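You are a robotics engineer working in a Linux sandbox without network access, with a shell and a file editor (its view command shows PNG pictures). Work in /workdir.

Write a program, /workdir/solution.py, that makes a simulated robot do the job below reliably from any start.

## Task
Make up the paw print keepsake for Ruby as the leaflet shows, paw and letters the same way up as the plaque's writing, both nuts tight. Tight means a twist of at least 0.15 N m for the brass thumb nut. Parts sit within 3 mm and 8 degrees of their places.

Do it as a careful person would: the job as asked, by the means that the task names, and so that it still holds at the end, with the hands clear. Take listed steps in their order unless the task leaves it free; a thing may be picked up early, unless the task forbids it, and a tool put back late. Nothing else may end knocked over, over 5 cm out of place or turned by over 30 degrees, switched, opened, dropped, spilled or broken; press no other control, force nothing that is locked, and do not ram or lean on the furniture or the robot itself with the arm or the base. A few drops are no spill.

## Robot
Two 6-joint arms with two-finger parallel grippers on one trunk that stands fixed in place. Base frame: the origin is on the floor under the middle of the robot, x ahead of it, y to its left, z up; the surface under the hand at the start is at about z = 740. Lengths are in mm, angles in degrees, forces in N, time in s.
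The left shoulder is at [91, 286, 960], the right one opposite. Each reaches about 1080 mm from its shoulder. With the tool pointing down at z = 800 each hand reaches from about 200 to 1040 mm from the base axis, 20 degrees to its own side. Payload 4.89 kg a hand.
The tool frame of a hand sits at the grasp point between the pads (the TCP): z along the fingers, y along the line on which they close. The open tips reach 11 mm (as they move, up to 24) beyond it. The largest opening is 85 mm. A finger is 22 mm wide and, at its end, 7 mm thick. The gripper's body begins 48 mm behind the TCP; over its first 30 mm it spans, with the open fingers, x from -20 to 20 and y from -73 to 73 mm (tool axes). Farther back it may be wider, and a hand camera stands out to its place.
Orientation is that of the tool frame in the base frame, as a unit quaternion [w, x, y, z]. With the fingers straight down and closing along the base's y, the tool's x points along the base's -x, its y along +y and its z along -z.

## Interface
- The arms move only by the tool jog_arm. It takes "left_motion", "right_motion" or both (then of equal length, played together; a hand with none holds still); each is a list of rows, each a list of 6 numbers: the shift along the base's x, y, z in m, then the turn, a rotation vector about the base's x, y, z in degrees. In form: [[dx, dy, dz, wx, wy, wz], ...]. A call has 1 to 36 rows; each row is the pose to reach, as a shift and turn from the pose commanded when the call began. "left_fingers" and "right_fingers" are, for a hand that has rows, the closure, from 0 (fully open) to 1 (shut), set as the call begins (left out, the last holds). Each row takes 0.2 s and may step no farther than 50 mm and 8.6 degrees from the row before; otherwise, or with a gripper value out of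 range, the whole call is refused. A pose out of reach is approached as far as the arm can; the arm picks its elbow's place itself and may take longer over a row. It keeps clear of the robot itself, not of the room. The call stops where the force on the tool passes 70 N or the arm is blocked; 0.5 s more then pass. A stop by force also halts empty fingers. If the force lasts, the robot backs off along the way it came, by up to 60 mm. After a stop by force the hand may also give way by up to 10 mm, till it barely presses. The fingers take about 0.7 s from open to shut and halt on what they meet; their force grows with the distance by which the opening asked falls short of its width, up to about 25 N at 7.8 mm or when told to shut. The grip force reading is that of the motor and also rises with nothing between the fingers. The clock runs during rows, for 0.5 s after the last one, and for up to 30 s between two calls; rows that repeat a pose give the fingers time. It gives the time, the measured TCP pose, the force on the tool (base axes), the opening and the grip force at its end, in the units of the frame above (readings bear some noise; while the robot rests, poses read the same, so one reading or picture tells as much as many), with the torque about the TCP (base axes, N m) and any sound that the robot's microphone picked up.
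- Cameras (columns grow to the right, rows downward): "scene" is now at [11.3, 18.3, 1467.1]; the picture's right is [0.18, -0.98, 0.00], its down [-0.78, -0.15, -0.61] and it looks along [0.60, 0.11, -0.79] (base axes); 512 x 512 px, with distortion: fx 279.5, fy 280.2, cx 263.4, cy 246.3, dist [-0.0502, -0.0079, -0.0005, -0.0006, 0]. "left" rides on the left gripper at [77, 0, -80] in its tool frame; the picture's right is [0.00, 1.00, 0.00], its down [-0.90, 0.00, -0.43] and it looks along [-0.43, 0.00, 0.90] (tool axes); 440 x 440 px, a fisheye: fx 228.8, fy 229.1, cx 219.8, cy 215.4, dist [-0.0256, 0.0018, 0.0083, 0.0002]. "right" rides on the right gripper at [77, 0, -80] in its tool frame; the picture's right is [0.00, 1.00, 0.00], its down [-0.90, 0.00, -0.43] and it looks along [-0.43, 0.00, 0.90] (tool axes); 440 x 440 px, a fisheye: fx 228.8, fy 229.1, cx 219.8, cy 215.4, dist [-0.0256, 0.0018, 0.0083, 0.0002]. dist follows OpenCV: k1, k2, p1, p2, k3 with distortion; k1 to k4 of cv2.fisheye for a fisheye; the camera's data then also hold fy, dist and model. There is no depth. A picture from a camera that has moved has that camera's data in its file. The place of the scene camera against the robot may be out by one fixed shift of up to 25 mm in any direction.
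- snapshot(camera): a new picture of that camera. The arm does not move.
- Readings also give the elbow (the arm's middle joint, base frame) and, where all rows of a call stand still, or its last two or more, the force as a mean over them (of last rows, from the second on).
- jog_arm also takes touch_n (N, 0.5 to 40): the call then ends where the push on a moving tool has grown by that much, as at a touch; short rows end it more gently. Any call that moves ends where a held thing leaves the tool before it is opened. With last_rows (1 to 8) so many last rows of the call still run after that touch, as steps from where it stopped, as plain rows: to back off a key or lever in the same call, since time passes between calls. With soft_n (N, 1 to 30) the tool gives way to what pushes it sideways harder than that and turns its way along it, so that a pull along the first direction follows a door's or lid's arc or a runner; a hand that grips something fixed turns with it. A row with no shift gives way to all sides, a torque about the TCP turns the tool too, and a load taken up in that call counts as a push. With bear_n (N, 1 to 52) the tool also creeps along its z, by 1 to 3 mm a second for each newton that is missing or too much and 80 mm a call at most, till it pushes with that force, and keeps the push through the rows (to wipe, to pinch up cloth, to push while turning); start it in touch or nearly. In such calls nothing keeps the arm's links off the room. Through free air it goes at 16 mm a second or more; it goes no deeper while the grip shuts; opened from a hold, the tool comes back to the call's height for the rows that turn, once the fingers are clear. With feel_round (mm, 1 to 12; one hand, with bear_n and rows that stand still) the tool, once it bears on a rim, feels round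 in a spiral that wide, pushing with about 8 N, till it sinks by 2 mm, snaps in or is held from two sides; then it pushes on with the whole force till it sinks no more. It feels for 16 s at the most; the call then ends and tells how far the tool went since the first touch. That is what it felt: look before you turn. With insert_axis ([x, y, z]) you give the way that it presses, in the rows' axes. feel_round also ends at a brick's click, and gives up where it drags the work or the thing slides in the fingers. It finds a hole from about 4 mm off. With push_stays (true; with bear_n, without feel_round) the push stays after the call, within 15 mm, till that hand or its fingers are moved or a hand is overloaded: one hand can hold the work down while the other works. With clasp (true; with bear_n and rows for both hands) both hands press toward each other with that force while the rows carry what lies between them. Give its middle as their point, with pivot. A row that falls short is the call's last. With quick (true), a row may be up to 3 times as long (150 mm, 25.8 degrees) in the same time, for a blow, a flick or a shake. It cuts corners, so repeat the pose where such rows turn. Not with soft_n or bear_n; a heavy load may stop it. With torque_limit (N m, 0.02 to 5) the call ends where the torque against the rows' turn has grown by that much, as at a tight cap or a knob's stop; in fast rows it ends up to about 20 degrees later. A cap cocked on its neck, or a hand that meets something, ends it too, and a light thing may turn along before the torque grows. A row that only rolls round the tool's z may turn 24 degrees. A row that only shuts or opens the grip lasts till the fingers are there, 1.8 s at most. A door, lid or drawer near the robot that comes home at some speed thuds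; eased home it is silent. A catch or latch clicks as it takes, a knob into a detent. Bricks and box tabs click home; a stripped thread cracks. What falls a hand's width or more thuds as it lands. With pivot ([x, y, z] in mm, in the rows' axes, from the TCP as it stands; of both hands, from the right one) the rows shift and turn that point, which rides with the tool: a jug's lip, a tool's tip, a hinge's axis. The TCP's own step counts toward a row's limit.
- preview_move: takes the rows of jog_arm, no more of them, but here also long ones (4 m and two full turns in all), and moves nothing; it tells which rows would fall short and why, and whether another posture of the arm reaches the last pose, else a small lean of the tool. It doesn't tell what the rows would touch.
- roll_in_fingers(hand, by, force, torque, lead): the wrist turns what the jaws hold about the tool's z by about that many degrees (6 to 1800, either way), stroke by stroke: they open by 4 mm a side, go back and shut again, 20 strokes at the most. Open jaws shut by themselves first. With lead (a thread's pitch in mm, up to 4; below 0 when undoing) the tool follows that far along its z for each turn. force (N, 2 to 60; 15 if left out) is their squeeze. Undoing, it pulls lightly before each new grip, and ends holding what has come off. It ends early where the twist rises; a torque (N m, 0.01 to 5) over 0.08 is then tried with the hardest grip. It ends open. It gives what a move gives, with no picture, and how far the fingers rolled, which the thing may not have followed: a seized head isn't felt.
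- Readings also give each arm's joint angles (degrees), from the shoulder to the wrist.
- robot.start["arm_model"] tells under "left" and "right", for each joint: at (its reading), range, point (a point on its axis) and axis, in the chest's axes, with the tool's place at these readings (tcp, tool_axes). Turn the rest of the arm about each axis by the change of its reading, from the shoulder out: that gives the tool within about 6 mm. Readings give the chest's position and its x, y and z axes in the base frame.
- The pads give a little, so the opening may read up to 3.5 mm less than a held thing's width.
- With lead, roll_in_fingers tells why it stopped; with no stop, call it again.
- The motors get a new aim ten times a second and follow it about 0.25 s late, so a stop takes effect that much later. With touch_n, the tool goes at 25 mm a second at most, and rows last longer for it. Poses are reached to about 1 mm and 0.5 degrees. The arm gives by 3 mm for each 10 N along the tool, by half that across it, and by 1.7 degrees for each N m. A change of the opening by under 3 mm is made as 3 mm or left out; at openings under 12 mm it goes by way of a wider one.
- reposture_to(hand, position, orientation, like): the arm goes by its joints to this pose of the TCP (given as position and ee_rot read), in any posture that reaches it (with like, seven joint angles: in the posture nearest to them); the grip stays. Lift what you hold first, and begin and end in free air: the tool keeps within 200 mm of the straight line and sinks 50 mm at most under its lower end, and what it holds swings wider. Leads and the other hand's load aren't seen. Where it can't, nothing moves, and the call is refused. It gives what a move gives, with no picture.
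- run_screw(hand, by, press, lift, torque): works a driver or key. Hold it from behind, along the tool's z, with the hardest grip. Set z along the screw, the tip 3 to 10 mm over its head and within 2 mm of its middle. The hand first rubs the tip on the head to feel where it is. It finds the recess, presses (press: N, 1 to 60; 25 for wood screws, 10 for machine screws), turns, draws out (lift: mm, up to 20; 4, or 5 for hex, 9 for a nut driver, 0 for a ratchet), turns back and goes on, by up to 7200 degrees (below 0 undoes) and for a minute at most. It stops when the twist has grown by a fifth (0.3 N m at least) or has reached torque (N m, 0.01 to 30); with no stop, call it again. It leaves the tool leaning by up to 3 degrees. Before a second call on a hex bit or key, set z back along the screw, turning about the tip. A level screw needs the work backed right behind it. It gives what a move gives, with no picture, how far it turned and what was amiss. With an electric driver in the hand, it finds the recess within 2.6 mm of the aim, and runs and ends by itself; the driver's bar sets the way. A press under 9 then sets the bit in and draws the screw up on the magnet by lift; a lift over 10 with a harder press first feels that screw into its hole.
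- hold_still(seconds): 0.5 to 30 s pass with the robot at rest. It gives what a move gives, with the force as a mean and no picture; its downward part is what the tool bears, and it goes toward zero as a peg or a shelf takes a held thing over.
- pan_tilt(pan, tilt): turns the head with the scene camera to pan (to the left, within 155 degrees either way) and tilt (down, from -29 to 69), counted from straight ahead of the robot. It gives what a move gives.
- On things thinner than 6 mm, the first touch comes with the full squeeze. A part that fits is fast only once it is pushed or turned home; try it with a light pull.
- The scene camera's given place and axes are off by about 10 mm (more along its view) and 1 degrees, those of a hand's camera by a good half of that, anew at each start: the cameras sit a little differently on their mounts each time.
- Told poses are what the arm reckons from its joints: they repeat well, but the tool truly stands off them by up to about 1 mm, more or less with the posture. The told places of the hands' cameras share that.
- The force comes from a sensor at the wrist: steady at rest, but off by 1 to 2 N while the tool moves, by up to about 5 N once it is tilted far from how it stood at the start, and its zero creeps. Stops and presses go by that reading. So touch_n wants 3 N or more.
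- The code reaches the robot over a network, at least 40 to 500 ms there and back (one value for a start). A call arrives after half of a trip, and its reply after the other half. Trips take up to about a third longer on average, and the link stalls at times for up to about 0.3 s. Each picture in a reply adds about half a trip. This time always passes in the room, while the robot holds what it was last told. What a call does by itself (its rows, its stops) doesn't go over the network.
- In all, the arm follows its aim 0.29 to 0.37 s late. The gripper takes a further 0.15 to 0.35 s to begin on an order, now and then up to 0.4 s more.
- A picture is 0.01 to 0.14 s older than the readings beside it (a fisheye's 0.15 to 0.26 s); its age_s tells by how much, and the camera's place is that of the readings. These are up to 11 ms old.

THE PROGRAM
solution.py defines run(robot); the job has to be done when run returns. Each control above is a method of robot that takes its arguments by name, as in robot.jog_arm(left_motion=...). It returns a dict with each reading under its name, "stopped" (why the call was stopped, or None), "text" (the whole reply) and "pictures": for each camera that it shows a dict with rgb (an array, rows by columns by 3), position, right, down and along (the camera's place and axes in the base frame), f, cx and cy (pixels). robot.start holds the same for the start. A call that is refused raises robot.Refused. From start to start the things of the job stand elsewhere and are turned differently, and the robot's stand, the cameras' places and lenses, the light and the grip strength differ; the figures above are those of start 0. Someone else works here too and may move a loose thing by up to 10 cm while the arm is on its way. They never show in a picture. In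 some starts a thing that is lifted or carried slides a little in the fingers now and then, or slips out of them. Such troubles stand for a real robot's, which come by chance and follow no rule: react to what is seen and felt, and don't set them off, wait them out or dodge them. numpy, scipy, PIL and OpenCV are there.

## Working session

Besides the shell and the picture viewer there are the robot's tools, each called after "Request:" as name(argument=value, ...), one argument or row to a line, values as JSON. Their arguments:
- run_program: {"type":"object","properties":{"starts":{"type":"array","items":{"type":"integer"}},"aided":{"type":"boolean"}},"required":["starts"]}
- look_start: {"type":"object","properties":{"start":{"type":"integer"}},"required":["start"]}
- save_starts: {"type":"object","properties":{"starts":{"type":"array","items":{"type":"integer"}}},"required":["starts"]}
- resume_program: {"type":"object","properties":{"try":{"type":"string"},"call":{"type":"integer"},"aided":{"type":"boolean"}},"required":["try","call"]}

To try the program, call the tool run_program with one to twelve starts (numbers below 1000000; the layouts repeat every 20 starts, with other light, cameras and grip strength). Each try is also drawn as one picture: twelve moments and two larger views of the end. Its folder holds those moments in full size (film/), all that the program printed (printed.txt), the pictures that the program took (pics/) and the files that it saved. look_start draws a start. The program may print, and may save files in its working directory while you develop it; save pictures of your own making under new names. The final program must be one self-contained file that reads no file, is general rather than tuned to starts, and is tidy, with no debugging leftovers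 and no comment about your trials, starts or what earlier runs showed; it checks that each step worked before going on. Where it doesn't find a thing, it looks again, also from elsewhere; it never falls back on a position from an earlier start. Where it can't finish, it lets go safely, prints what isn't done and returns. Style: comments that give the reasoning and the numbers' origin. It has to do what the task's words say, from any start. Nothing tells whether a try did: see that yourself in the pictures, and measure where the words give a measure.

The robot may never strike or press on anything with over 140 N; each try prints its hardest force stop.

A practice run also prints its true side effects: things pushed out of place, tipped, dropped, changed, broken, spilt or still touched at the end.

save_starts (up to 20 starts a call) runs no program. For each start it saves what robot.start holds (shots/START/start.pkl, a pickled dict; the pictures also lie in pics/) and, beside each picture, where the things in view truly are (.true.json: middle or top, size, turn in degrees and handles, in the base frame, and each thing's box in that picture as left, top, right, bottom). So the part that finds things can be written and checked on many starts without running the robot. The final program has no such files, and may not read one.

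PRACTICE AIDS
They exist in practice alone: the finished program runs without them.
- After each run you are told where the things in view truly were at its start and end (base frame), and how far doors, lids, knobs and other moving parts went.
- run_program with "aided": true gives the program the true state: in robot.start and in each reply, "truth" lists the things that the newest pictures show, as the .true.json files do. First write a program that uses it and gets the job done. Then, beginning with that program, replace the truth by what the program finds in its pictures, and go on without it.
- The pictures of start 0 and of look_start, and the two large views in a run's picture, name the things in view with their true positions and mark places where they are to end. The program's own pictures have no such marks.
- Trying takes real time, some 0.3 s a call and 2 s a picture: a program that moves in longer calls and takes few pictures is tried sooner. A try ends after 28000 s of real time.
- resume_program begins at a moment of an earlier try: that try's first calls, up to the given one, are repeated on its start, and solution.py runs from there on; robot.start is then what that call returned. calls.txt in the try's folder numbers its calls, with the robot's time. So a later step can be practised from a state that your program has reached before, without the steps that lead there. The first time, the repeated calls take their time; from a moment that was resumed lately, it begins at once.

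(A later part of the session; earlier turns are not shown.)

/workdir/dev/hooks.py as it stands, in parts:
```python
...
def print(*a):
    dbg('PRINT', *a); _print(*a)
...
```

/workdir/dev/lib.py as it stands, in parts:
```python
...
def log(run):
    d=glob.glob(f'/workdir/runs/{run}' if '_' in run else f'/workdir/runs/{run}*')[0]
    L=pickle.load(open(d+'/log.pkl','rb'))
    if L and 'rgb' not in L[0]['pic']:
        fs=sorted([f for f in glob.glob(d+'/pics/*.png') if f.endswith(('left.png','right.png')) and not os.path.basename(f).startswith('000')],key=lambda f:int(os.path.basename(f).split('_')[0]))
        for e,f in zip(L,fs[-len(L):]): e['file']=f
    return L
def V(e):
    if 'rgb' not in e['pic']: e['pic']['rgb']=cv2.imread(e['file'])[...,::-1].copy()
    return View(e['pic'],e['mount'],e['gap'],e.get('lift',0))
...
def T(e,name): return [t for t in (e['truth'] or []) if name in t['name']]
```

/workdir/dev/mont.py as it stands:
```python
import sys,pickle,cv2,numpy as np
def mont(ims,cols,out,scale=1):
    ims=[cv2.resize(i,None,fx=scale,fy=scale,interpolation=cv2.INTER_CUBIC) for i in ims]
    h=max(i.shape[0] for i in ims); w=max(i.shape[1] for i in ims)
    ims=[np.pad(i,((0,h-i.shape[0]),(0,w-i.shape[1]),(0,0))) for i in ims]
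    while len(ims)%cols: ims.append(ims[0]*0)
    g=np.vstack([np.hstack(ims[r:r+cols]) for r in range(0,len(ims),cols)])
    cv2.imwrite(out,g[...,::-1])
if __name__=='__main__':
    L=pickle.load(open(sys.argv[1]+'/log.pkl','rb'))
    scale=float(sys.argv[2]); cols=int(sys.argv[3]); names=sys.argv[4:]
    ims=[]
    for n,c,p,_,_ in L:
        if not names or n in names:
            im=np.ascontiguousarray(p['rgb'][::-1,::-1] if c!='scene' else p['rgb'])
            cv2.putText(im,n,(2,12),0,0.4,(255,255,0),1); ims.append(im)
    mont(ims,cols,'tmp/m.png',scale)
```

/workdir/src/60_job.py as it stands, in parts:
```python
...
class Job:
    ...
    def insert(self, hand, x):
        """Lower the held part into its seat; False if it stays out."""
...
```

Request:
run_program(
  starts=[340,353,348,345,347,349,350,352,354,355,356,357],
  aided=true,
)

```text
start 340: the program ran to its end; ended at 1500 s after 608 calls; force stops 0; side effects: none; picture: runs/039_start340/film.png
truly, at the start (base frame, mm): oak plaque middle [848.0, 162.0, 767.0], turned -7.0 degrees; paw cast middle [905.0, 520.0, 752.0], turned -90.0 degrees; red letter block middle [790.0, 420.0, 753.0], turned -82.0 degrees; yellow letter block middle [795.0, 542.0, 753.0], turned -96.0 degrees; green letter block middle [900.0, 422.0, 753.0], turned -100.0 degrees; blue letter block middle [820.0, 480.0, 753.0], turned -85.0 degrees; acrylic pane middle [901.0, -121.0, 758.0], turned -89.0 degrees; spacer sleeve middle [793.0, -27.0, 752.0], turned -89.0 degrees; spacer sleeve middle [794.0, -87.0, 752.0], turned -89.0 degrees; brass thumb nut middle [794.0, -152.0, 751.0], turned -89.0 degrees; brass thumb nut middle [795.0, -214.0, 751.0], turned -89.0 degrees; keepsake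 parts tray middle [850.0, 480.0, 746.0], turned -90.0 degrees; keepsake parts tray middle [839.0, -122.0, 747.0], turned -89.0 degrees
truly, at the end (base frame, mm): oak plaque middle [553.0, 71.0, 767.0], turned -94.0 degrees; paw cast middle [557.0, 138.0, 761.0], turned -94.0 degrees; red letter block middle [554.0, 83.0, 762.0], turned -94.0 degrees; yellow letter block middle [552.0, 52.0, 762.0], turned -94.0 degrees; green letter block middle [550.0, 21.0, 762.0], turned -94.0 degrees; blue letter block middle [548.0, -10.0, 762.0], turned -94.0 degrees; acrylic pane middle [553.0, 71.0, 780.0], turned -94.0 degrees; spacer sleeve middle [546.0, -43.0, 768.0], turned 87.0 degrees; spacer sleeve middle [560.0, 186.0, 768.0], turned -93.0 degrees; brass thumb nut middle [560.0, 185.0, 791.0], turned 19.0 degrees; brass thumb nut middle [545.0, -42.0, 791.0], turned -123.0 degrees; teal t-shirt middle [684.0, 796.0, 786.0], its own corners (two of the hem, then the upper outer ends) [[641.0, 697.0, 742.0], [660.0, 730.0, 741.0], [724.0, 699.0, 770.0], [710.0, 700.0, 744.0]], the middle of its top edge [706.0, 855.0, 819.0], 13% lying open
Try 1 of 16: the thumb nut is not where it was seen.
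Try 2 of 16: the thumb nut has to be set down for a better grip.
The right nut holds 0.18 N m.
The left nut holds 0.22 N m.
The keepsake is made up and both nuts are tight.

start 353: the program ran to its end; ended at 2071 s after 899 calls; force stops 0; side effects: none; picture: runs/039_start353/film.png
truly, at the start (base frame, mm): oak plaque middle [884.0, 10.0, 767.0], turned 119.0 degrees; paw cast middle [905.0, 320.0, 752.0], turned -90.0 degrees; red letter block middle [790.0, 220.0, 753.0], turned -82.0 degrees; yellow letter block middle [795.0, 342.0, 753.0], turned -96.0 degrees; green letter block middle [900.0, 222.0, 753.0], turned -100.0 degrees; blue letter block middle [820.0, 280.0, 753.0], turned -85.0 degrees; acrylic pane middle [907.0, -330.0, 758.0], turned -99.0 degrees; spacer sleeve middle [816.0, -220.0, 752.0], turned -99.0 degrees; spacer sleeve middle [807.0, -279.0, 752.0], turned -99.0 degrees; brass thumb nut middle [797.0, -344.0, 751.0], turned -99.0 degrees; brass thumb nut middle [788.0, -405.0, 751.0], turned -99.0 degrees; keepsake parts tray middle [846.0, -321.0, 747.0], turned -99.0 degrees
truly, at the end (base frame, mm): oak plaque middle [536.0, -10.0, 767.0], turned -95.0 degrees; paw cast middle [542.0, 56.0, 761.0], turned -94.0 degrees; red letter block middle [537.0, 2.0, 762.0], turned -96.0 degrees; yellow letter block middle [535.0, -29.0, 762.0], turned -95.0 degrees; green letter block middle [532.0, -60.0, 762.0], turned -95.0 degrees; blue letter block middle [529.0, -91.0, 762.0], turned -95.0 degrees; acrylic pane middle [536.0, -11.0, 780.0], turned -95.0 degrees; spacer sleeve middle [526.0, -124.0, 768.0], turned 76.0 degrees; spacer sleeve middle [545.0, 104.0, 768.0], turned -102.0 degrees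; brass thumb nut middle [526.0, -123.0, 791.0], turned 51.0 degrees; brass thumb nut middle [545.0, 104.0, 791.0], turned 42.0 degrees; teal t-shirt middle [684.0, 596.0, 786.0], its own corners (two of the hem, then the upper outer ends) [[641.0, 497.0, 742.0], [660.0, 530.0, 741.0], [724.0, 499.0, 770.0], [710.0, 500.0, 744.0]], the middle of its top edge [706.0, 655.0, 819.0], 13% lying open
Try 1 of 16: the left hand was stopped in row 13 (left hand): the held thing left the tool; the commanded pose is now the measured one.
The right nut holds 0.18 N m.
Try 1 of 16: the thumb nut does not hold its twist.
The left nut holds 0.19 N m.
The keepsake is made up and both nuts are tight.

start 348: the program ran to its end; ended at 1331 s after 563 calls; force stops 0; side effects: none; picture: runs/039_start348/film.png
truly, at the start (base frame, mm): oak plaque middle [890.0, 58.0, 767.0], turned -9.0 degrees; paw cast middle [960.0, 484.0, 752.0], turned -92.0 degrees; red letter block middle [842.0, 388.0, 753.0], turned -84.0 degrees; yellow letter block middle [851.0, 510.0, 753.0], turned -98.0 degrees; green letter block middle [952.0, 386.0, 753.0], turned -102.0 degrees; blue letter block middle [874.0, 447.0, 753.0], turned -87.0 degrees; acrylic pane middle [951.0, -194.0, 758.0], turned -97.0 degrees; spacer sleeve middle [856.0, -87.0, 752.0], turned -97.0 degrees; spacer sleeve middle [849.0, -147.0, 752.0], turned -97.0 degrees; brass thumb nut middle [841.0, -211.0, 751.0], turned -97.0 degrees; brass thumb nut middle [834.0, -273.0, 751.0], turned -97.0 degrees; keepsake parts tray middle [904.0, 446.0, 746.0], turned -92.0 degrees
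truly, at the end (base frame, mm): oak plaque middle [590.0, 71.0, 767.0], turned -95.0 degrees; paw cast middle [595.0, 136.0, 761.0], turned -95.0 degrees; red letter block middle [591.0, 82.0, 762.0], turned -95.0 degrees; yellow letter block middle [589.0, 51.0, 762.0], turned -95.0 degrees; green letter block middle [586.0, 20.0, 762.0], turned -95.0 degrees; blue letter block middle [584.0, -11.0, 762.0], turned -95.0 degrees; acrylic pane middle [590.0, 70.0, 780.0], turned -94.0 degrees; spacer sleeve middle [580.0, -43.0, 768.0], turned 73.0 degrees; spacer sleeve middle [600.0, 185.0, 768.0], turned -102.0 degrees; brass thumb nut middle [581.0, -43.0, 791.0], turned -136.0 degrees; brass thumb nut middle [599.0, 184.0, 791.0], turned -161.0 degrees; teal t-shirt middle [734.0, 746.0, 786.0], its own corners (two of the hem, then the upper outer ends) [[691.0, 647.0, 742.0], [710.0, 680.0, 741.0], [774.0, 649.0, 770.0], [760.0, 650.0, 744.0]], the middle of its top edge [756.0, 805.0, 819.0], 13% lying open
The right nut holds 0.23 N m.
The left nut holds 0.22 N m.
The keepsake is made up and both nuts are tight.

start 345: the program ran to its end; ended at 1333 s after 557 calls; force stops 0; side effects: none; picture: runs/039_start345/film.png
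truly, at the start (base frame, mm): oak plaque middle [905.0, 58.0, 767.0], turned 97.0 degrees; paw cast middle [956.0, 372.0, 752.0], turned -89.0 degrees; red letter block middle [842.0, 270.0, 753.0], turned -81.0 degrees; yellow letter block middle [846.0, 392.0, 753.0], turned -95.0 degrees; green letter block middle [952.0, 274.0, 753.0], turned -99.0 degrees; blue letter block middle [872.0, 331.0, 753.0], turned -84.0 degrees; acrylic pane middle [955.0, -290.0, 758.0], turned -98.0 degrees; spacer sleeve middle [862.0, -181.0, 752.0], turned -98.0 degrees; spacer sleeve middle [854.0, -241.0, 752.0], turned -98.0 degrees; brass thumb nut middle [845.0, -305.0, 751.0], turned -98.0 degrees; brass thumb nut middle [836.0, -366.0, 751.0], turned -98.0 degrees; keepsake parts tray middle [893.0, -281.0, 747.0], turned -98.0 degrees; teal t-shirt middle [734.0, 646.0, 786.0], its own corners (two of the hem, then the upper outer ends) [[691.0, 547.0, 742.0], [710.0, 580.0, 741.0], [774.0, 549.0, 770.0], [760.0, 550.0, 744.0]], the middle of its top edge [756.0, 705.0, 819.0], 13% lying open
truly, at the end (base frame, mm): oak plaque middle [596.0, 27.0, 767.0], turned -94.0 degrees; paw cast middle [600.0, 93.0, 761.0], turned -93.0 degrees; red letter block middle [597.0, 39.0, 762.0], turned -94.0 degrees; yellow letter block middle [594.0, 8.0, 762.0], turned -93.0 degrees; green letter block middle [592.0, -23.0, 762.0], turned -94.0 degrees; blue letter block middle [591.0, -54.0, 762.0], turned -93.0 degrees; acrylic pane middle [596.0, 27.0, 780.0], turned -93.0 degrees; spacer sleeve middle [589.0, -87.0, 768.0], turned 76.0 degrees; spacer sleeve middle [603.0, 142.0, 768.0], turned -101.0 degrees; brass thumb nut middle [589.0, -86.0, 791.0], turned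 63.0 degrees; brass thumb nut middle [603.0, 141.0, 791.0], turned -133.0 degrees; teal t-shirt middle [734.0, 646.0, 786.0], its own corners (two of the hem, then the upper outer ends) [[691.0, 547.0, 742.0], [710.0, 580.0, 741.0], [774.0, 549.0, 770.0], [760.0, 550.0, 744.0]], the middle of its top edge [756.0, 705.0, 819.0], 13% lying open
The right nut holds 0.20 N m.
The left nut holds 0.18 N m.
The keepsake is made up and both nuts are tight.

start 347: the program ran to its end; ended at 1440 s after 646 calls; force stops 0; side effects: none; picture: runs/039_start347/film.png
truly, at the start (base frame, mm): oak plaque middle [866.0, 172.0, 767.0], turned 83.0 degrees; paw cast middle [959.0, 484.0, 752.0], turned -90.0 degrees; red letter block middle [845.0, 383.0, 753.0], turned -82.0 degrees; yellow letter block middle [849.0, 505.0, 753.0], turned -96.0 degrees; green letter block middle [955.0, 386.0, 753.0], turned -100.0 degrees; blue letter block middle [874.0, 443.0, 753.0], turned -85.0 degrees; acrylic pane middle [962.0, -167.0, 758.0], turned -89.0 degrees; spacer sleeve middle [854.0, -73.0, 752.0], turned -89.0 degrees; spacer sleeve middle [854.0, -133.0, 752.0], turned -89.0 degrees; brass thumb nut middle [855.0, -198.0, 751.0], turned -89.0 degrees; brass thumb nut middle [856.0, -260.0, 751.0], turned -89.0 degrees; keepsake parts tray middle [900.0, -167.0, 747.0], turned -89.0 degrees
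truly, at the end (base frame, mm): oak plaque middle [606.0, 75.0, 767.0], turned -95.0 degrees; paw cast middle [610.0, 140.0, 761.0], turned -93.0 degrees; red letter block middle [607.0, 86.0, 762.0], turned -95.0 degrees; yellow letter block middle [604.0, 55.0, 762.0], turned -95.0 degrees; green letter block middle [602.0, 24.0, 762.0], turned -95.0 degrees; blue letter block middle [599.0, -7.0, 762.0], turned -95.0 degrees; acrylic pane middle [606.0, 75.0, 780.0], turned -95.0 degrees; spacer sleeve middle [596.0, -38.0, 768.0], turned 85.0 degrees; spacer sleeve middle [615.0, 189.0, 768.0], turned -95.0 degrees; brass thumb nut middle [596.0, -39.0, 791.0], turned -124.0 degrees; brass thumb nut middle [615.0, 188.0, 791.0], turned -164.0 degrees; teal t-shirt middle [734.0, 746.0, 786.0], its own corners (two of the hem, then the upper outer ends) [[691.0, 647.0, 742.0], [710.0, 680.0, 741.0], [774.0, 649.0, 770.0], [760.0, 650.0, 744.0]], the middle of its top edge [756.0, 805.0, 819.0], 13% lying open
Try 1 of 16: the paw cast is not where it was seen.
Try 2 of 16: the paw cast has to be set down for a better grip.
The right nut holds 0.19 N m.
The left nut holds 0.21 N m.
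The keepsake is made up and both nuts are tight.

start 349: the program ran to its end; ended at 677 s after 364 calls; force stops 0; side effects: none; picture: runs/039_start349/film.png
truly, at the start (base frame, mm): oak plaque middle [826.0, 123.0, 767.0], turned 37.0 degrees; paw cast middle [903.0, 423.0, 752.0], turned -88.0 degrees; red letter block middle [792.0, 319.0, 753.0], turned -80.0 degrees; yellow letter block middle [792.0, 441.0, 753.0], turned -94.0 degrees; green letter block middle [901.0, 325.0, 753.0], turned -98.0 degrees; blue letter block middle [819.0, 380.0, 753.0], turned -83.0 degrees; acrylic pane middle [919.0, -198.0, 758.0], turned -89.0 degrees; spacer sleeve middle [810.0, -105.0, 752.0], turned -89.0 degrees; spacer sleeve middle [812.0, -165.0, 752.0], turned -89.0 degrees; brass thumb nut middle [813.0, -230.0, 751.0], turned -89.0 degrees; brass thumb nut middle [815.0, -292.0, 751.0], turned -89.0 degrees; keepsake parts tray middle [857.0, -199.0, 747.0], turned -89.0 degrees; keepsake parts tray middle [849.0, 381.0, 746.0], turned -88.0 degrees
truly, at the end (base frame, mm): oak plaque middle [839.0, 106.0, 767.0], turned 32.0 degrees; paw cast middle [903.0, 423.0, 752.0], turned -88.0 degrees; red letter block middle [792.0, 319.0, 753.0], turned -80.0 degrees; yellow letter block middle [792.0, 441.0, 753.0], turned -94.0 degrees; green letter block middle [901.0, 325.0, 753.0], turned -98.0 degrees; blue letter block middle [819.0, 380.0, 753.0], turned -83.0 degrees; acrylic pane middle [919.0, -198.0, 758.0], turned -89.0 degrees; spacer sleeve middle [810.0, -105.0, 752.0], turned -89.0 degrees; spacer sleeve middle [812.0, -165.0, 752.0], turned -89.0 degrees; brass thumb nut middle [813.0, -230.0, 751.0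], turned -89.0 degrees; brass thumb nut middle [815.0, -292.0, 751.0], turned -89.0 degrees; teal t-shirt middle [684.0, 696.0, 786.0], its own corners (two of the hem, then the upper outer ends) [[641.0, 597.0, 742.0], [660.0, 630.0, 741.0], [724.0, 599.0, 770.0], [710.0, 600.0, 744.0]], the middle of its top edge [706.0, 755.0, 819.0], 13% lying open
Try 1 of 16: the fingers missed the plaque's wall.
Try 2 of 16: the fingers missed the plaque's wall.
Try 3 of 16: the fingers missed the plaque's wall.
Try 4 of 16: the fingers missed the plaque's wall.
Try 5 of 16: the fingers missed the plaque's wall.
Try 6 of 16: the fingers missed the plaque's wall.
Try 7 of 16: the fingers missed the plaque's wall.
Try 8 of 16: the fingers missed the plaque's wall.
Try 9 of 16: the fingers missed the plaque's wall.
Try 10 of 16: the fingers missed the plaque's wall.
Try 11 of 16: the fingers missed the plaque's wall.
Try 12 of 16: the fingers missed the plaque's wall.
Try 13 of 16: the fingers missed the plaque's wall.
Try 14 of 16: the fingers missed the plaque's wall.
Try 15 of 16: the fingers missed the plaque's wall.
Try 16 of 16: the fingers missed the plaque's wall.
Not finished: 16 tries at one step failed.

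start 350: the program ran to its end; ended at 1340 s after 554 calls; force stops 0; side effects: none; picture: runs/039_start350/film.png
truly, at the start (base frame, mm): oak plaque middle [857.0, 197.0, 767.0], turned 87.0 degrees; paw cast middle [905.0, 520.0, 752.0], turned -90.0 degrees; red letter block middle [790.0, 420.0, 753.0], turned -82.0 degrees; yellow letter block middle [795.0, 542.0, 753.0], turned -96.0 degrees; green letter block middle [900.0, 422.0, 753.0], turned -100.0 degrees; blue letter block middle [820.0, 480.0, 753.0], turned -85.0 degrees; acrylic pane middle [922.0, -122.0, 758.0], turned -91.0 degrees; spacer sleeve middle [816.0, -26.0, 752.0], turned -91.0 degrees; spacer sleeve middle [816.0, -86.0, 752.0], turned -91.0 degrees; brass thumb nut middle [815.0, -151.0, 751.0], turned -91.0 degrees; brass thumb nut middle [814.0, -213.0, 751.0], turned -91.0 degrees
truly, at the end (base frame, mm): oak plaque middle [587.0, 71.0, 767.0], turned -93.0 degrees; paw cast middle [590.0, 137.0, 761.0], turned -92.0 degrees; red letter block middle [588.0, 83.0, 762.0], turned -93.0 degrees; yellow letter block middle [586.0, 52.0, 762.0], turned -93.0 degrees; green letter block middle [585.0, 21.0, 762.0], turned -93.0 degrees; blue letter block middle [583.0, -10.0, 762.0], turned -93.0 degrees; acrylic pane middle [587.0, 71.0, 780.0], turned -93.0 degrees; spacer sleeve middle [581.0, -42.0, 768.0], turned 85.0 degrees; spacer sleeve middle [593.0, 186.0, 768.0], turned -94.0 degrees; brass thumb nut middle [581.0, -43.0, 791.0], turned -127.0 degrees; brass thumb nut middle [593.0, 185.0, 791.0], turned -124.0 degrees; teal t-shirt middle [684.0, 796.0, 786.0], its own corners (two of the hem, then the upper outer ends) [[641.0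, 697.0, 742.0], [660.0, 730.0, 741.0], [724.0, 699.0, 770.0], [710.0, 700.0, 744.0]], the middle of its top edge [706.0, 855.0, 819.0], 13% lying open
The right nut holds 0.20 N m.
The left nut holds 0.22 N m.
The keepsake is made up and both nuts are tight.

start 352: the program ran to its end; ended at 1297 s after 559 calls; force stops 0; side effects: none; picture: runs/039_start352/film.png
truly, at the start (base frame, mm): oak plaque middle [795.0, 66.0, 767.0], turned -152.0 degrees; paw cast middle [905.0, 420.0, 752.0], turned -90.0 degrees; red letter block middle [790.0, 320.0, 753.0], turned -82.0 degrees; yellow letter block middle [795.0, 442.0, 753.0], turned -96.0 degrees; green letter block middle [900.0, 322.0, 753.0], turned -100.0 degrees; blue letter block middle [820.0, 380.0, 753.0], turned -85.0 degrees; acrylic pane middle [903.0, -243.0, 758.0], turned -94.0 degrees; spacer sleeve middle [802.0, -141.0, 752.0], turned -94.0 degrees; spacer sleeve middle [798.0, -201.0, 752.0], turned -94.0 degrees; brass thumb nut middle [794.0, -266.0, 751.0], turned -94.0 degrees; brass thumb nut middle [790.0, -328.0, 751.0], turned -94.0 degrees; keepsake parts tray middle [850.0, 380.0, 746.0], turned -90.0 degrees; keepsake parts tray middle [841.0, -239.0, 747.0], turned -94.0 degrees
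truly, at the end (base frame, mm): oak plaque middle [540.0, 69.0, 767.0], turned -98.0 degrees; paw cast middle [549.0, 134.0, 761.0], turned -97.0 degrees; red letter block middle [542.0, 80.0, 762.0], turned -98.0 degrees; yellow letter block middle [538.0, 50.0, 762.0], turned -98.0 degrees; green letter block middle [533.0, 19.0, 762.0], turned -98.0 degrees; blue letter block middle [529.0, -12.0, 762.0], turned -98.0 degrees; acrylic pane middle [540.0, 69.0, 780.0], turned -98.0 degrees; spacer sleeve middle [524.0, -44.0, 768.0], turned 78.0 degrees; spacer sleeve middle [556.0, 183.0, 768.0], turned -101.0 degrees; brass thumb nut middle [524.0, -44.0, 791.0], turned -134.0 degrees; brass thumb nut middle [556.0, 182.0, 791.0], turned -150.0 degrees; teal t-shirt middle [684.0, 696.0, 786.0], its own corners (two of the hem, then the upper outer ends) [[641.0, 597.0, 742.0], [660.0, 630.0, 741.0], [724.0, 599.0, 770.0], [710.0, 600.0, 744.0]], the middle of its top edge [706.0, 755.0, 819.0], 13% lying open
The right nut holds 0.20 N m.
The left nut holds 0.22 N m.
The keepsake is made up and both nuts are tight.

start 354: the program ran to its end; ended at 1451 s after 584 calls; force stops 0; side effects: none; picture: runs/039_start354/film.png
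truly, at the start (base frame, mm): oak plaque middle [807.0, 12.0, 767.0], turned -176.0 degrees; paw cast middle [906.0, 467.0, 752.0], turned -88.0 degrees; red letter block middle [794.0, 363.0, 753.0], turned -80.0 degrees; yellow letter block middle [795.0, 485.0, 753.0], turned -94.0 degrees; green letter block middle [904.0, 369.0, 753.0], turned -98.0 degrees; blue letter block middle [822.0, 424.0, 753.0], turned -83.0 degrees; acrylic pane middle [909.0, -223.0, 758.0], turned -88.0 degrees; spacer sleeve middle [799.0, -131.0, 752.0], turned -88.0 degrees; spacer sleeve middle [801.0, -191.0, 752.0], turned -88.0 degrees; brass thumb nut middle [803.0, -256.0, 751.0], turned -88.0 degrees; brass thumb nut middle [805.0, -318.0, 751.0], turned -88.0 degrees; keepsake parts tray middle [847.0, -225.0, 747.0], turned -88.0 degrees; keepsake parts tray middle [852.0, 425.0, 746.0], turned -88.0 degrees
truly, at the end (base frame, mm): oak plaque middle [540.0, 69.0, 767.0], turned -92.0 degrees; paw cast middle [543.0, 136.0, 761.0], turned -92.0 degrees; red letter block middle [541.0, 81.0, 762.0], turned -92.0 degrees; yellow letter block middle [539.0, 50.0, 762.0], turned -91.0 degrees; green letter block middle [538.0, 19.0, 762.0], turned -92.0 degrees; blue letter block middle [537.0, -12.0, 762.0], turned -92.0 degrees; acrylic pane middle [540.0, 69.0, 780.0], turned -92.0 degrees; spacer sleeve middle [536.0, -44.0, 768.0], turned 90.0 degrees; spacer sleeve middle [544.0, 184.0, 768.0], turned -89.0 degrees; brass thumb nut middle [535.0, -44.0, 791.0], turned -122.0 degrees; brass thumb nut middle [544.0, 183.0, 791.0], turned -109.0 degrees; teal t-shirt middle [684.0, 696.0, 786.0], its own corners (two of the hem, then the upper outer ends) [[641.0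, 597.0, 742.0], [660.0, 630.0, 741.0], [724.0, 599.0, 770.0], [710.0, 600.0, 744.0]], the middle of its top edge [706.0, 755.0, 819.0], 13% lying open
The right nut holds 0.23 N m.
The left nut holds 0.20 N m.
The keepsake is made up and both nuts are tight.

start 355: the program ran to its end; ended at 1320 s after 568 calls; force stops 0; side effects: none; picture: runs/039_start355/film.png
truly, at the start (base frame, mm): oak plaque middle [831.0, 76.0, 767.0], turned 170.0 degrees; paw cast middle [905.0, 420.0, 752.0], turned -90.0 degrees; red letter block middle [790.0, 320.0, 753.0], turned -82.0 degrees; yellow letter block middle [795.0, 442.0, 753.0], turned -96.0 degrees; green letter block middle [900.0, 322.0, 753.0], turned -100.0 degrees; blue letter block middle [820.0, 380.0, 753.0], turned -85.0 degrees; acrylic pane middle [911.0, -214.0, 758.0], turned -93.0 degrees; spacer sleeve middle [809.0, -114.0, 752.0], turned -93.0 degrees; spacer sleeve middle [806.0, -174.0, 752.0], turned -93.0 degrees; brass thumb nut middle [803.0, -239.0, 751.0], turned -93.0 degrees; brass thumb nut middle [800.0, -301.0, 751.0], turned -93.0 degrees; keepsake parts tray middle [850.0, 380.0, 746.0], turned -90.0 degrees; keepsake parts tray middle [849.0, -211.0, 747.0], turned -93.0 degrees; teal t-shirt middle [684.0, 696.0, 786.0], its own corners (two of the hem, then the upper outer ends) [[641.0, 597.0, 742.0], [660.0, 630.0, 741.0], [724.0, 599.0, 770.0], [710.0, 600.0, 744.0]], the middle of its top edge [706.0, 755.0, 819.0], 13% lying open
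truly, at the end (base frame, mm): oak plaque middle [561.0, 70.0, 767.0], turned -97.0 degrees; paw cast middle [569.0, 135.0, 761.0], turned -96.0 degrees; red letter block middle [563.0, 81.0, 762.0], turned -97.0 degrees; yellow letter block middle [559.0, 50.0, 762.0], turned -97.0 degrees; green letter block middle [556.0, 19.0, 762.0], turned -97.0 degrees; blue letter block middle [552.0, -11.0, 762.0], turned -97.0 degrees; acrylic pane middle [561.0, 70.0, 780.0], turned -96.0 degrees; spacer sleeve middle [548.0, -44.0, 768.0], turned 80.0 degrees; spacer sleeve middle [574.0, 183.0, 768.0], turned -99.0 degrees; brass thumb nut middle [548.0, -43.0, 791.0], turned -131.0 degrees; brass thumb nut middle [574.0, 183.0, 791.0], turned -163.0 degrees; teal t-shirt middle [684.0, 696.0, 786.0], its own corners (two of the hem, then the upper outer ends) [[641.0, 597.0, 742.0], [660.0, 630.0, 741.0], [724.0, 599.0, 770.0], [710.0, 600.0, 744.0]], the middle of its top edge [706.0, 755.0, 819.0], 13% lying open
Try 1 of 16: the paw cast is not where it was seen.
The right nut holds 0.20 N m.
The left nut holds 0.21 N m.
The keepsake is made up and both nuts are tight.

start 356: the program ran to its end; ended at 1290 s after 574 calls; force stops 0; side effects: none; picture: runs/039_start356/film.png
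truly, at the start (base frame, mm): oak plaque middle [848.0, 94.0, 767.0], turned -51.0 degrees; paw cast middle [905.0, 420.0, 752.0], turned -90.0 degrees; red letter block middle [790.0, 320.0, 753.0], turned -82.0 degrees; yellow letter block middle [795.0, 442.0, 753.0], turned -96.0 degrees; green letter block middle [900.0, 322.0, 753.0], turned -100.0 degrees; blue letter block middle [820.0, 380.0, 753.0], turned -85.0 degrees; acrylic pane middle [903.0, -214.0, 758.0], turned -90.0 degrees; spacer sleeve middle [796.0, -119.0, 752.0], turned -90.0 degrees; spacer sleeve middle [796.0, -179.0, 752.0], turned -90.0 degrees; brass thumb nut middle [796.0, -244.0, 751.0], turned -90.0 degrees; brass thumb nut middle [796.0, -306.0, 751.0], turned -90.0 degrees; keepsake parts tray middle [850.0, 380.0, 746.0], turned -90.0 degrees; keepsake parts tray middle [841.0, -214.0, 747.0], turned -90.0 degrees
truly, at the end (base frame, mm): oak plaque middle [565.0, 70.0, 767.0], turned -92.0 degrees; paw cast middle [567.0, 136.0, 761.0], turned -92.0 degrees; red letter block middle [566.0, 81.0, 762.0], turned -92.0 degrees; yellow letter block middle [565.0, 50.0, 762.0], turned -92.0 degrees; green letter block middle [564.0, 19.0, 762.0], turned -92.0 degrees; blue letter block middle [562.0, -12.0, 762.0], turned -92.0 degrees; acrylic pane middle [565.0, 69.0, 780.0], turned -92.0 degrees; spacer sleeve middle [561.0, -44.0, 768.0], turned 94.0 degrees; spacer sleeve middle [569.0, 184.0, 768.0], turned -91.0 degrees; brass thumb nut middle [561.0, -44.0, 791.0], turned -125.0 degrees; brass thumb nut middle [569.0, 184.0, 791.0], turned -130.0 degrees; teal t-shirt middle [684.0, 696.0, 786.0], its own corners (two of the hem, then the upper outer ends) [[641.0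, 597.0, 742.0], [660.0, 630.0, 741.0], [724.0, 599.0, 770.0], [710.0, 600.0, 744.0]], the middle of its top edge [706.0, 755.0, 819.0], 13% lying open
The right nut holds 0.20 N m.
The left nut holds 0.20 N m.
The keepsake is made up and both nuts are tight.

start 357: the program ran to its end; ended at 1292 s after 575 calls; force stops 0; side effects: none; picture: runs/039_start357/film.png
truly, at the start (base frame, mm): oak plaque middle [842.0, 153.0, 767.0], turned -162.0 degrees; paw cast middle [905.0, 420.0, 752.0], turned -90.0 degrees; red letter block middle [790.0, 320.0, 753.0], turned -82.0 degrees; yellow letter block middle [795.0, 442.0, 753.0], turned -96.0 degrees; green letter block middle [900.0, 322.0, 753.0], turned -100.0 degrees; blue letter block middle [820.0, 380.0, 753.0], turned -85.0 degrees; acrylic pane middle [921.0, -188.0, 758.0], turned -90.0 degrees; spacer sleeve middle [814.0, -93.0, 752.0], turned -90.0 degrees; spacer sleeve middle [814.0, -153.0, 752.0], turned -90.0 degrees; brass thumb nut middle [814.0, -218.0, 751.0], turned -90.0 degrees; brass thumb nut middle [814.0, -280.0, 751.0], turned -90.0 degrees; keepsake parts tray middle [850.0, 380.0, 746.0], turned -90.0 degrees
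truly, at the end (base frame, mm): oak plaque middle [582.0, 69.0, 767.0], turned -92.0 degrees; paw cast middle [584.0, 134.0, 761.0], turned -90.0 degrees; red letter block middle [583.0, 80.0, 762.0], turned -92.0 degrees; yellow letter block middle [582.0, 49.0, 762.0], turned -92.0 degrees; green letter block middle [581.0, 18.0, 762.0], turned -92.0 degrees; blue letter block middle [580.0, -13.0, 762.0], turned -92.0 degrees; acrylic pane middle [582.0, 69.0, 780.0], turned -92.0 degrees; spacer sleeve middle [586.0, 183.0, 768.0], turned -91.0 degrees; spacer sleeve middle [579.0, -45.0, 768.0], turned 111.0 degrees; brass thumb nut middle [578.0, -45.0, 791.0], turned -123.0 degrees; brass thumb nut middle [586.0, 183.0, 791.0], turned -120.0 degrees; teal t-shirt middle [684.0, 696.0, 786.0], its own corners (two of the hem, then the upper outer ends) [[641.0, 597.0, 742.0], [660.0, 630.0, 741.0], [724.0, 599.0, 770.0], [710.0, 600.0, 744.0]], the middle of its top edge [706.0, 755.0, 819.0], 13% lying open
Try 1 of 16: the spacer is not where it was seen.
The right nut holds 0.19 N m.
The left nut holds 0.20 N m.
The keepsake is made up and both nuts are tight.
```

```bash
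cd /workdir; head -14 runs/039_start349/dbg.txt | cut -c1-200; python3 - <<'E'
import sys; sys.path.insert(0,'dev')
from lib import *
L=log('039_start349')
for i in (0,2,3,6,7,8,13): 
    e=L[i]; print(i,e['name'],V(e).hand,round(e['gap'],1),e['plaque'],[(t['centre'],t['yaw']) for t in T(e,'plaque')])
E
grep -h calibrate runs/039*/dbg.txt | awk 'NR%4==1' | cut -c1-140 | head -8; echo; grep -E "twist|screw|PRINT" runs/039_start353/dbg.txt | cut -c1-150; sed -n 14,26p runs/039_start349/calls.txt | cut -c1-200
```

```text
[15 #2 c8] find_plaque [830.41 123.55 742.85  36.48   0.     0.  ] 0.98
[15 #2 c8] survey [786. 132. 760.  36.   0.   0.] [830.41 123.55 760.    36.48   0.     0.  ] [581.99  70.   760.   -90.     0.     0.  ] 741.99 459.41
[18 #3 c10] find_plaque [830.47 123.9  744.4   36.3    0.     0.  ] 0.99
[26 #4 c13] resync [-1.02  1.69  0.6  -0.11 -0.    0.  ]
[34 #6 c18] resync [ 2.27 -1.51  0.2   0.32  0.32 -0.  ]
[36 #7 c20] calibrate [ -0.53  -0.16 -16.97  -0.49  -0.05  -0.1 ] [825.57 123.09 759.79  36.33   0.     0.  ] 0.88
[44 #7 c23] resync [-2.51 -0.62 -0.53 -0.33 -0.14 -0.07]
[46 #8 c26] track [-0.06  0.1  -0.02] 0.98
[53 #8 c29] PRINT Try 1 of 16: the fingers missed the plaque's wall.
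[60 #9 c33] find_plaque [828.93 118.97 760.37  36.27   0.     0.  ] 0.99
[69 #10 c36] resync [-0.21  2.02 -0.1   0.34 -0.    0.  ]
[73 #11 c39] resync [ 2.14 -0.49  0.08 -0.14  0.15  0.14]
[78 #13 c43] calibrate [ -0.49  -0.38 -16.65  -0.47  -0.1    0.05] [829.22 118.52 759.42  36.08   0.     0.  ] 0.88
[86 #13 c46] resync [-2.24 -1.82 -0.38 -0.08 -0.4  -0.11]
0 __init__ [ 603.18  237.32 1085.29   -0.09   -0.08   -0.04] 85.1 None [([826.0, 123.0, 767.0], 37.0)]
2 find_plaque [806.18 132.15 929.88  -0.08  -0.01  -0.03] 85.1 [786. 132. 760.  36.   0.   0.] [([826.0, 123.0, 767.0], 37.0)]
3 find_plaque [850.36 123.43 930.36  -0.09  -0.03  -0.03] 85.1 [830.41 123.55 760.    36.48   0.     0.  ] [([826.0, 123.0, 767.0], 37.0)]
6 calibrate [792.64 122.49 860.3    0.19  20.02  -0.17] 85.1 [830.47 123.9  760.    36.3    0.     0.  ] [([826.0, 123.0, 767.0], 37.0)]
7 calibrate [807.86 122.45 860.06 -90.27  -0.18  -0.13] 85.1 [830.47 123.9  760.    36.3    0.     0.  ] [([826.0, 123.0, 767.0], 37.0)]
8 come_over [799.22 141.82 829.75  36.42  -0.27  -0.07] 45.1 [825.57 123.09 760.    36.33   0.     0.  ] [([826.0, 123.0, 767.0], 37.0)]
13 calibrate [806.46 116.5  860.14 -90.09  -0.35  -0.16] 12.1 [828.93 118.97 760.    36.27   0.     0.  ] [([830.0, 118.0, 767.0], 36.0)]
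[36 #7 c18] calibrate [-4.53  4.81  0.82  0.03  0.17  1.11] [847.2  161.11 759.32  -7.43   0.     0.  ] 0.87
[87 #13 c41] calibrate [-0.58 -0.59 -8.23 -0.48  0.42  0.54] [599.83  25.84 760.88 -90.08   0.     0.  ] 0.9
[432 #59 c238] calibrate [ 4.44  4.1   7.   -0.28  0.75  0.1 ] [611.81  70.07 759.41 -89.81   0.     0.  ] 0.93
[36 #7 c20] calibrate [ -0.53  -0.16 -16.97  -0.49  -0.05  -0.1 ] [825.57 123.09 759.79  36.33   0.     0.  ] 0.88
[201 #31 c109] calibrate [ -1.06  -0.63 -16.64  -0.57   0.13  -0.39] [829.22 116.28 759.97  33.83   0.     0.  ] 0.88
[364 #55 c197] calibrate [ -0.41  -0.12 -16.87  -0.49  -0.08  -0.07] [830.3  111.2  760.18  29.8    0.     0.  ] 0.87
[524 #79 c283] calibrate [ -1.26  -0.1  -17.22  -0.53   0.13  -0.35] [852.24  91.79 760.24  39.14   0.     0.  ] 0.88
[34 #7 c18] calibrate [  1.73   1.05 -13.69  -0.28   0.04  -0.82] [857.73 198.05 759.37  86.51   0.     0.  ] 0.82

[304 #38 c143] PRINT Try 1 of 16: the left hand was stopped in row 13 (left hand): the held thing left the tool; the commanded pose is now the measure
[733 #86 c338] screw 180 0.1 [   0.2     2.05   -0.48 -179.8    -0.11   -0.17] 180.0 40.4 None
[786 #86 c342] screw 720 0.1 [  -0.88    1.1    -1.78 -180.04   -0.49    0.16] 720.0 39.1 None
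[840 #86 c346] screw 720 0.1 [   1.02    0.6    -2.38 -180.12    0.32    0.81] 720.0 40.4 None
[890 #86 c350] screw 720 0.1 [   0.62    1.1    -1.58 -124.07    0.03   -0.11] 507.0 40.4 the twist at the wrist rose to the torque asked for
[989 #97 c390] screw 180 0.1 [-1.6  -1.   -0.3   0.33 -0.42  0.39] 180.0 40.8 None
[1043 #97 c393] screw 720 0.1 [-0.67  1.45 -1.48 -0.24  0.07  0.25] 720.0 39.1 None
[1098 #97 c396] screw 720 0.1 [ 1.53 -0.45 -2.18 -0.   -0.    0.16] 720.0 39.6 None
[1150 #97 c399] screw 720 0.1 [ 0.43 -0.75 -0.98 55.87 -0.33 -0.11] 527.0 39.6 the twist at the wrist rose to the torque asked for
[1243 #101 c444] twist [-2, 17, 18, 12, 9, 5, -1, 15, 17, 10, 10, 5, 0, 7, 22, 15, 10, 8] 0.06
[1278 #101 c465] twist [4, 7, 19, 16, 11, 7, 5, 6, 18, 15, 14, 6, 3, -1, 14, 21, 14, 12] 0.04
[1313 #101 c486] twist [7, 0, 12, 20, 15, 10, 8, 1, 13, 17, 14, 12, 5, 2, 9, 20, 15, 11] 0.04
[1348 #101 c507] twist [9, 3, 8, 19, 15, 15, 10, 6, 8, 22, 16, 17, 12, 3, 1, 21, 17, 11] 0.03
[1385 #101 c528] twist [8, 5, 0, 22, 15, 15, 10, 7, 0, 17, 18, 16, 11, 6, -3, 17, 17, 15] 0.03
[1420 #101 c549] twist [12, 6, 1, 15, 18, 16, 14, 8, -1, 14, 25, 15, 14, 5, 0, 12, 20, 13] 0.03
[1456 #101 c570] twist [12, 7, 4, 7, 22, 18, 13, 8, 3, 7, 20, 17, 15, 9, 3, 9, 19, 14] 0.04
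[1456 #101 c570] PRINT The right nut holds 0.18 N m.
[1546 #104 c614] twist [15, 20, 24, 1, 3, 4, 7, 5, 4, 6, 7, 8, 7, 5, 7, 10, 6, 6] 0.01
[1583 #104 c635] twist [9, 15, 12, 5, 0, 26, 10, 16, 11, 6, 1, 25, 15, 8, 12, 5, -2, 15] 0.0
[1620 #104 c656] twist [20, 15, 12, 7, -2, 22, 7, 8, 10, 9, 11, 12, 11, 12, 14, 12, 14, 13] 0.0
[1657 #104 c677] twist [21, 13, 11, 5, 8, 26, 12, 12, 9, 5, 9, 16, 13, 15, 15, 15, 17, 18] -0.01
[1695 #104 c698] twist [18, 8, 7, 2, 12, 8, 16, 15, 16, 17, 15, 15, 10, 1, 17, 21, 20, 14] 0.01
[1732 #104 c719] twist [8, 1, 17, 12, 9, 12, 9, 4, 11, 15, 14, 13, 9, 6, -3, 20, 21, 7] -0.01
[1768 #104 c740] twist [10, 5, -1, 25, 9, 7, 9, 6, -11, 16, 19, 19, 16, 14, 9, 5, 0, 10] 0.0
[1805 #104 c761] twist [16, 11, 9, 7, -2, 17, 17, 14, 8, 7, 1, 14, 23, 21, 14, 10, 7, 7] -0.01
[1805 #104 c761] PRINT Try 1 of 16: the thumb nut does not hold its twist.
[1898 #107 c805] twist [23, 18, 13, 8, 2, 6, 26, 17, 10, 6, 3, 7, 2, 12, 11, 6, -5, 4] 0.01
[1935 #107 c826] twist [18, 20, 14, 10, 2, 9, 25, 6, 6, 8, 1, 5, 17, 18, 14, 8, 6, -3] 0.0
[1972 #107 c847] twist [21, 21, 15, 12, 5, -2, 9, 3, 10, 9, 3, -3, 23, 19, 15, 10, 6, 0] -0.01
[2007 #107 c868] twist [22, 22, 13, 7, 4, -2, 24, 20, 15, 11, -3, -1, 24, 20, 15, 10, 0, 1] -0.01
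[2043 #107 c889] twist [22, 20, 14, 8, 6, -2, 24, 18, 8, 4, 4, -2, 19, 18, 14, 11, 8, -1] 0.0
[2043 #107 c889] PRINT The left nut holds 0.19 N m.
[2052 #107 c893] PRINT The keepsake is made up and both nuts are tight.
14 27.7 s jog_arm
15 27.8 s snapshot
16 29.9 s jog_arm
17 30.0 s snapshot
18 34.4 s jog_arm
19 35.7 s jog_arm
20 35.8 s snapshot
21 36.2 s preview_move
22 38.4 s jog_arm
23 43.7 s jog_arm
24 45.1 s jog_arm
25 46.4 s jog_arm
26 46.5 s snapshot
```

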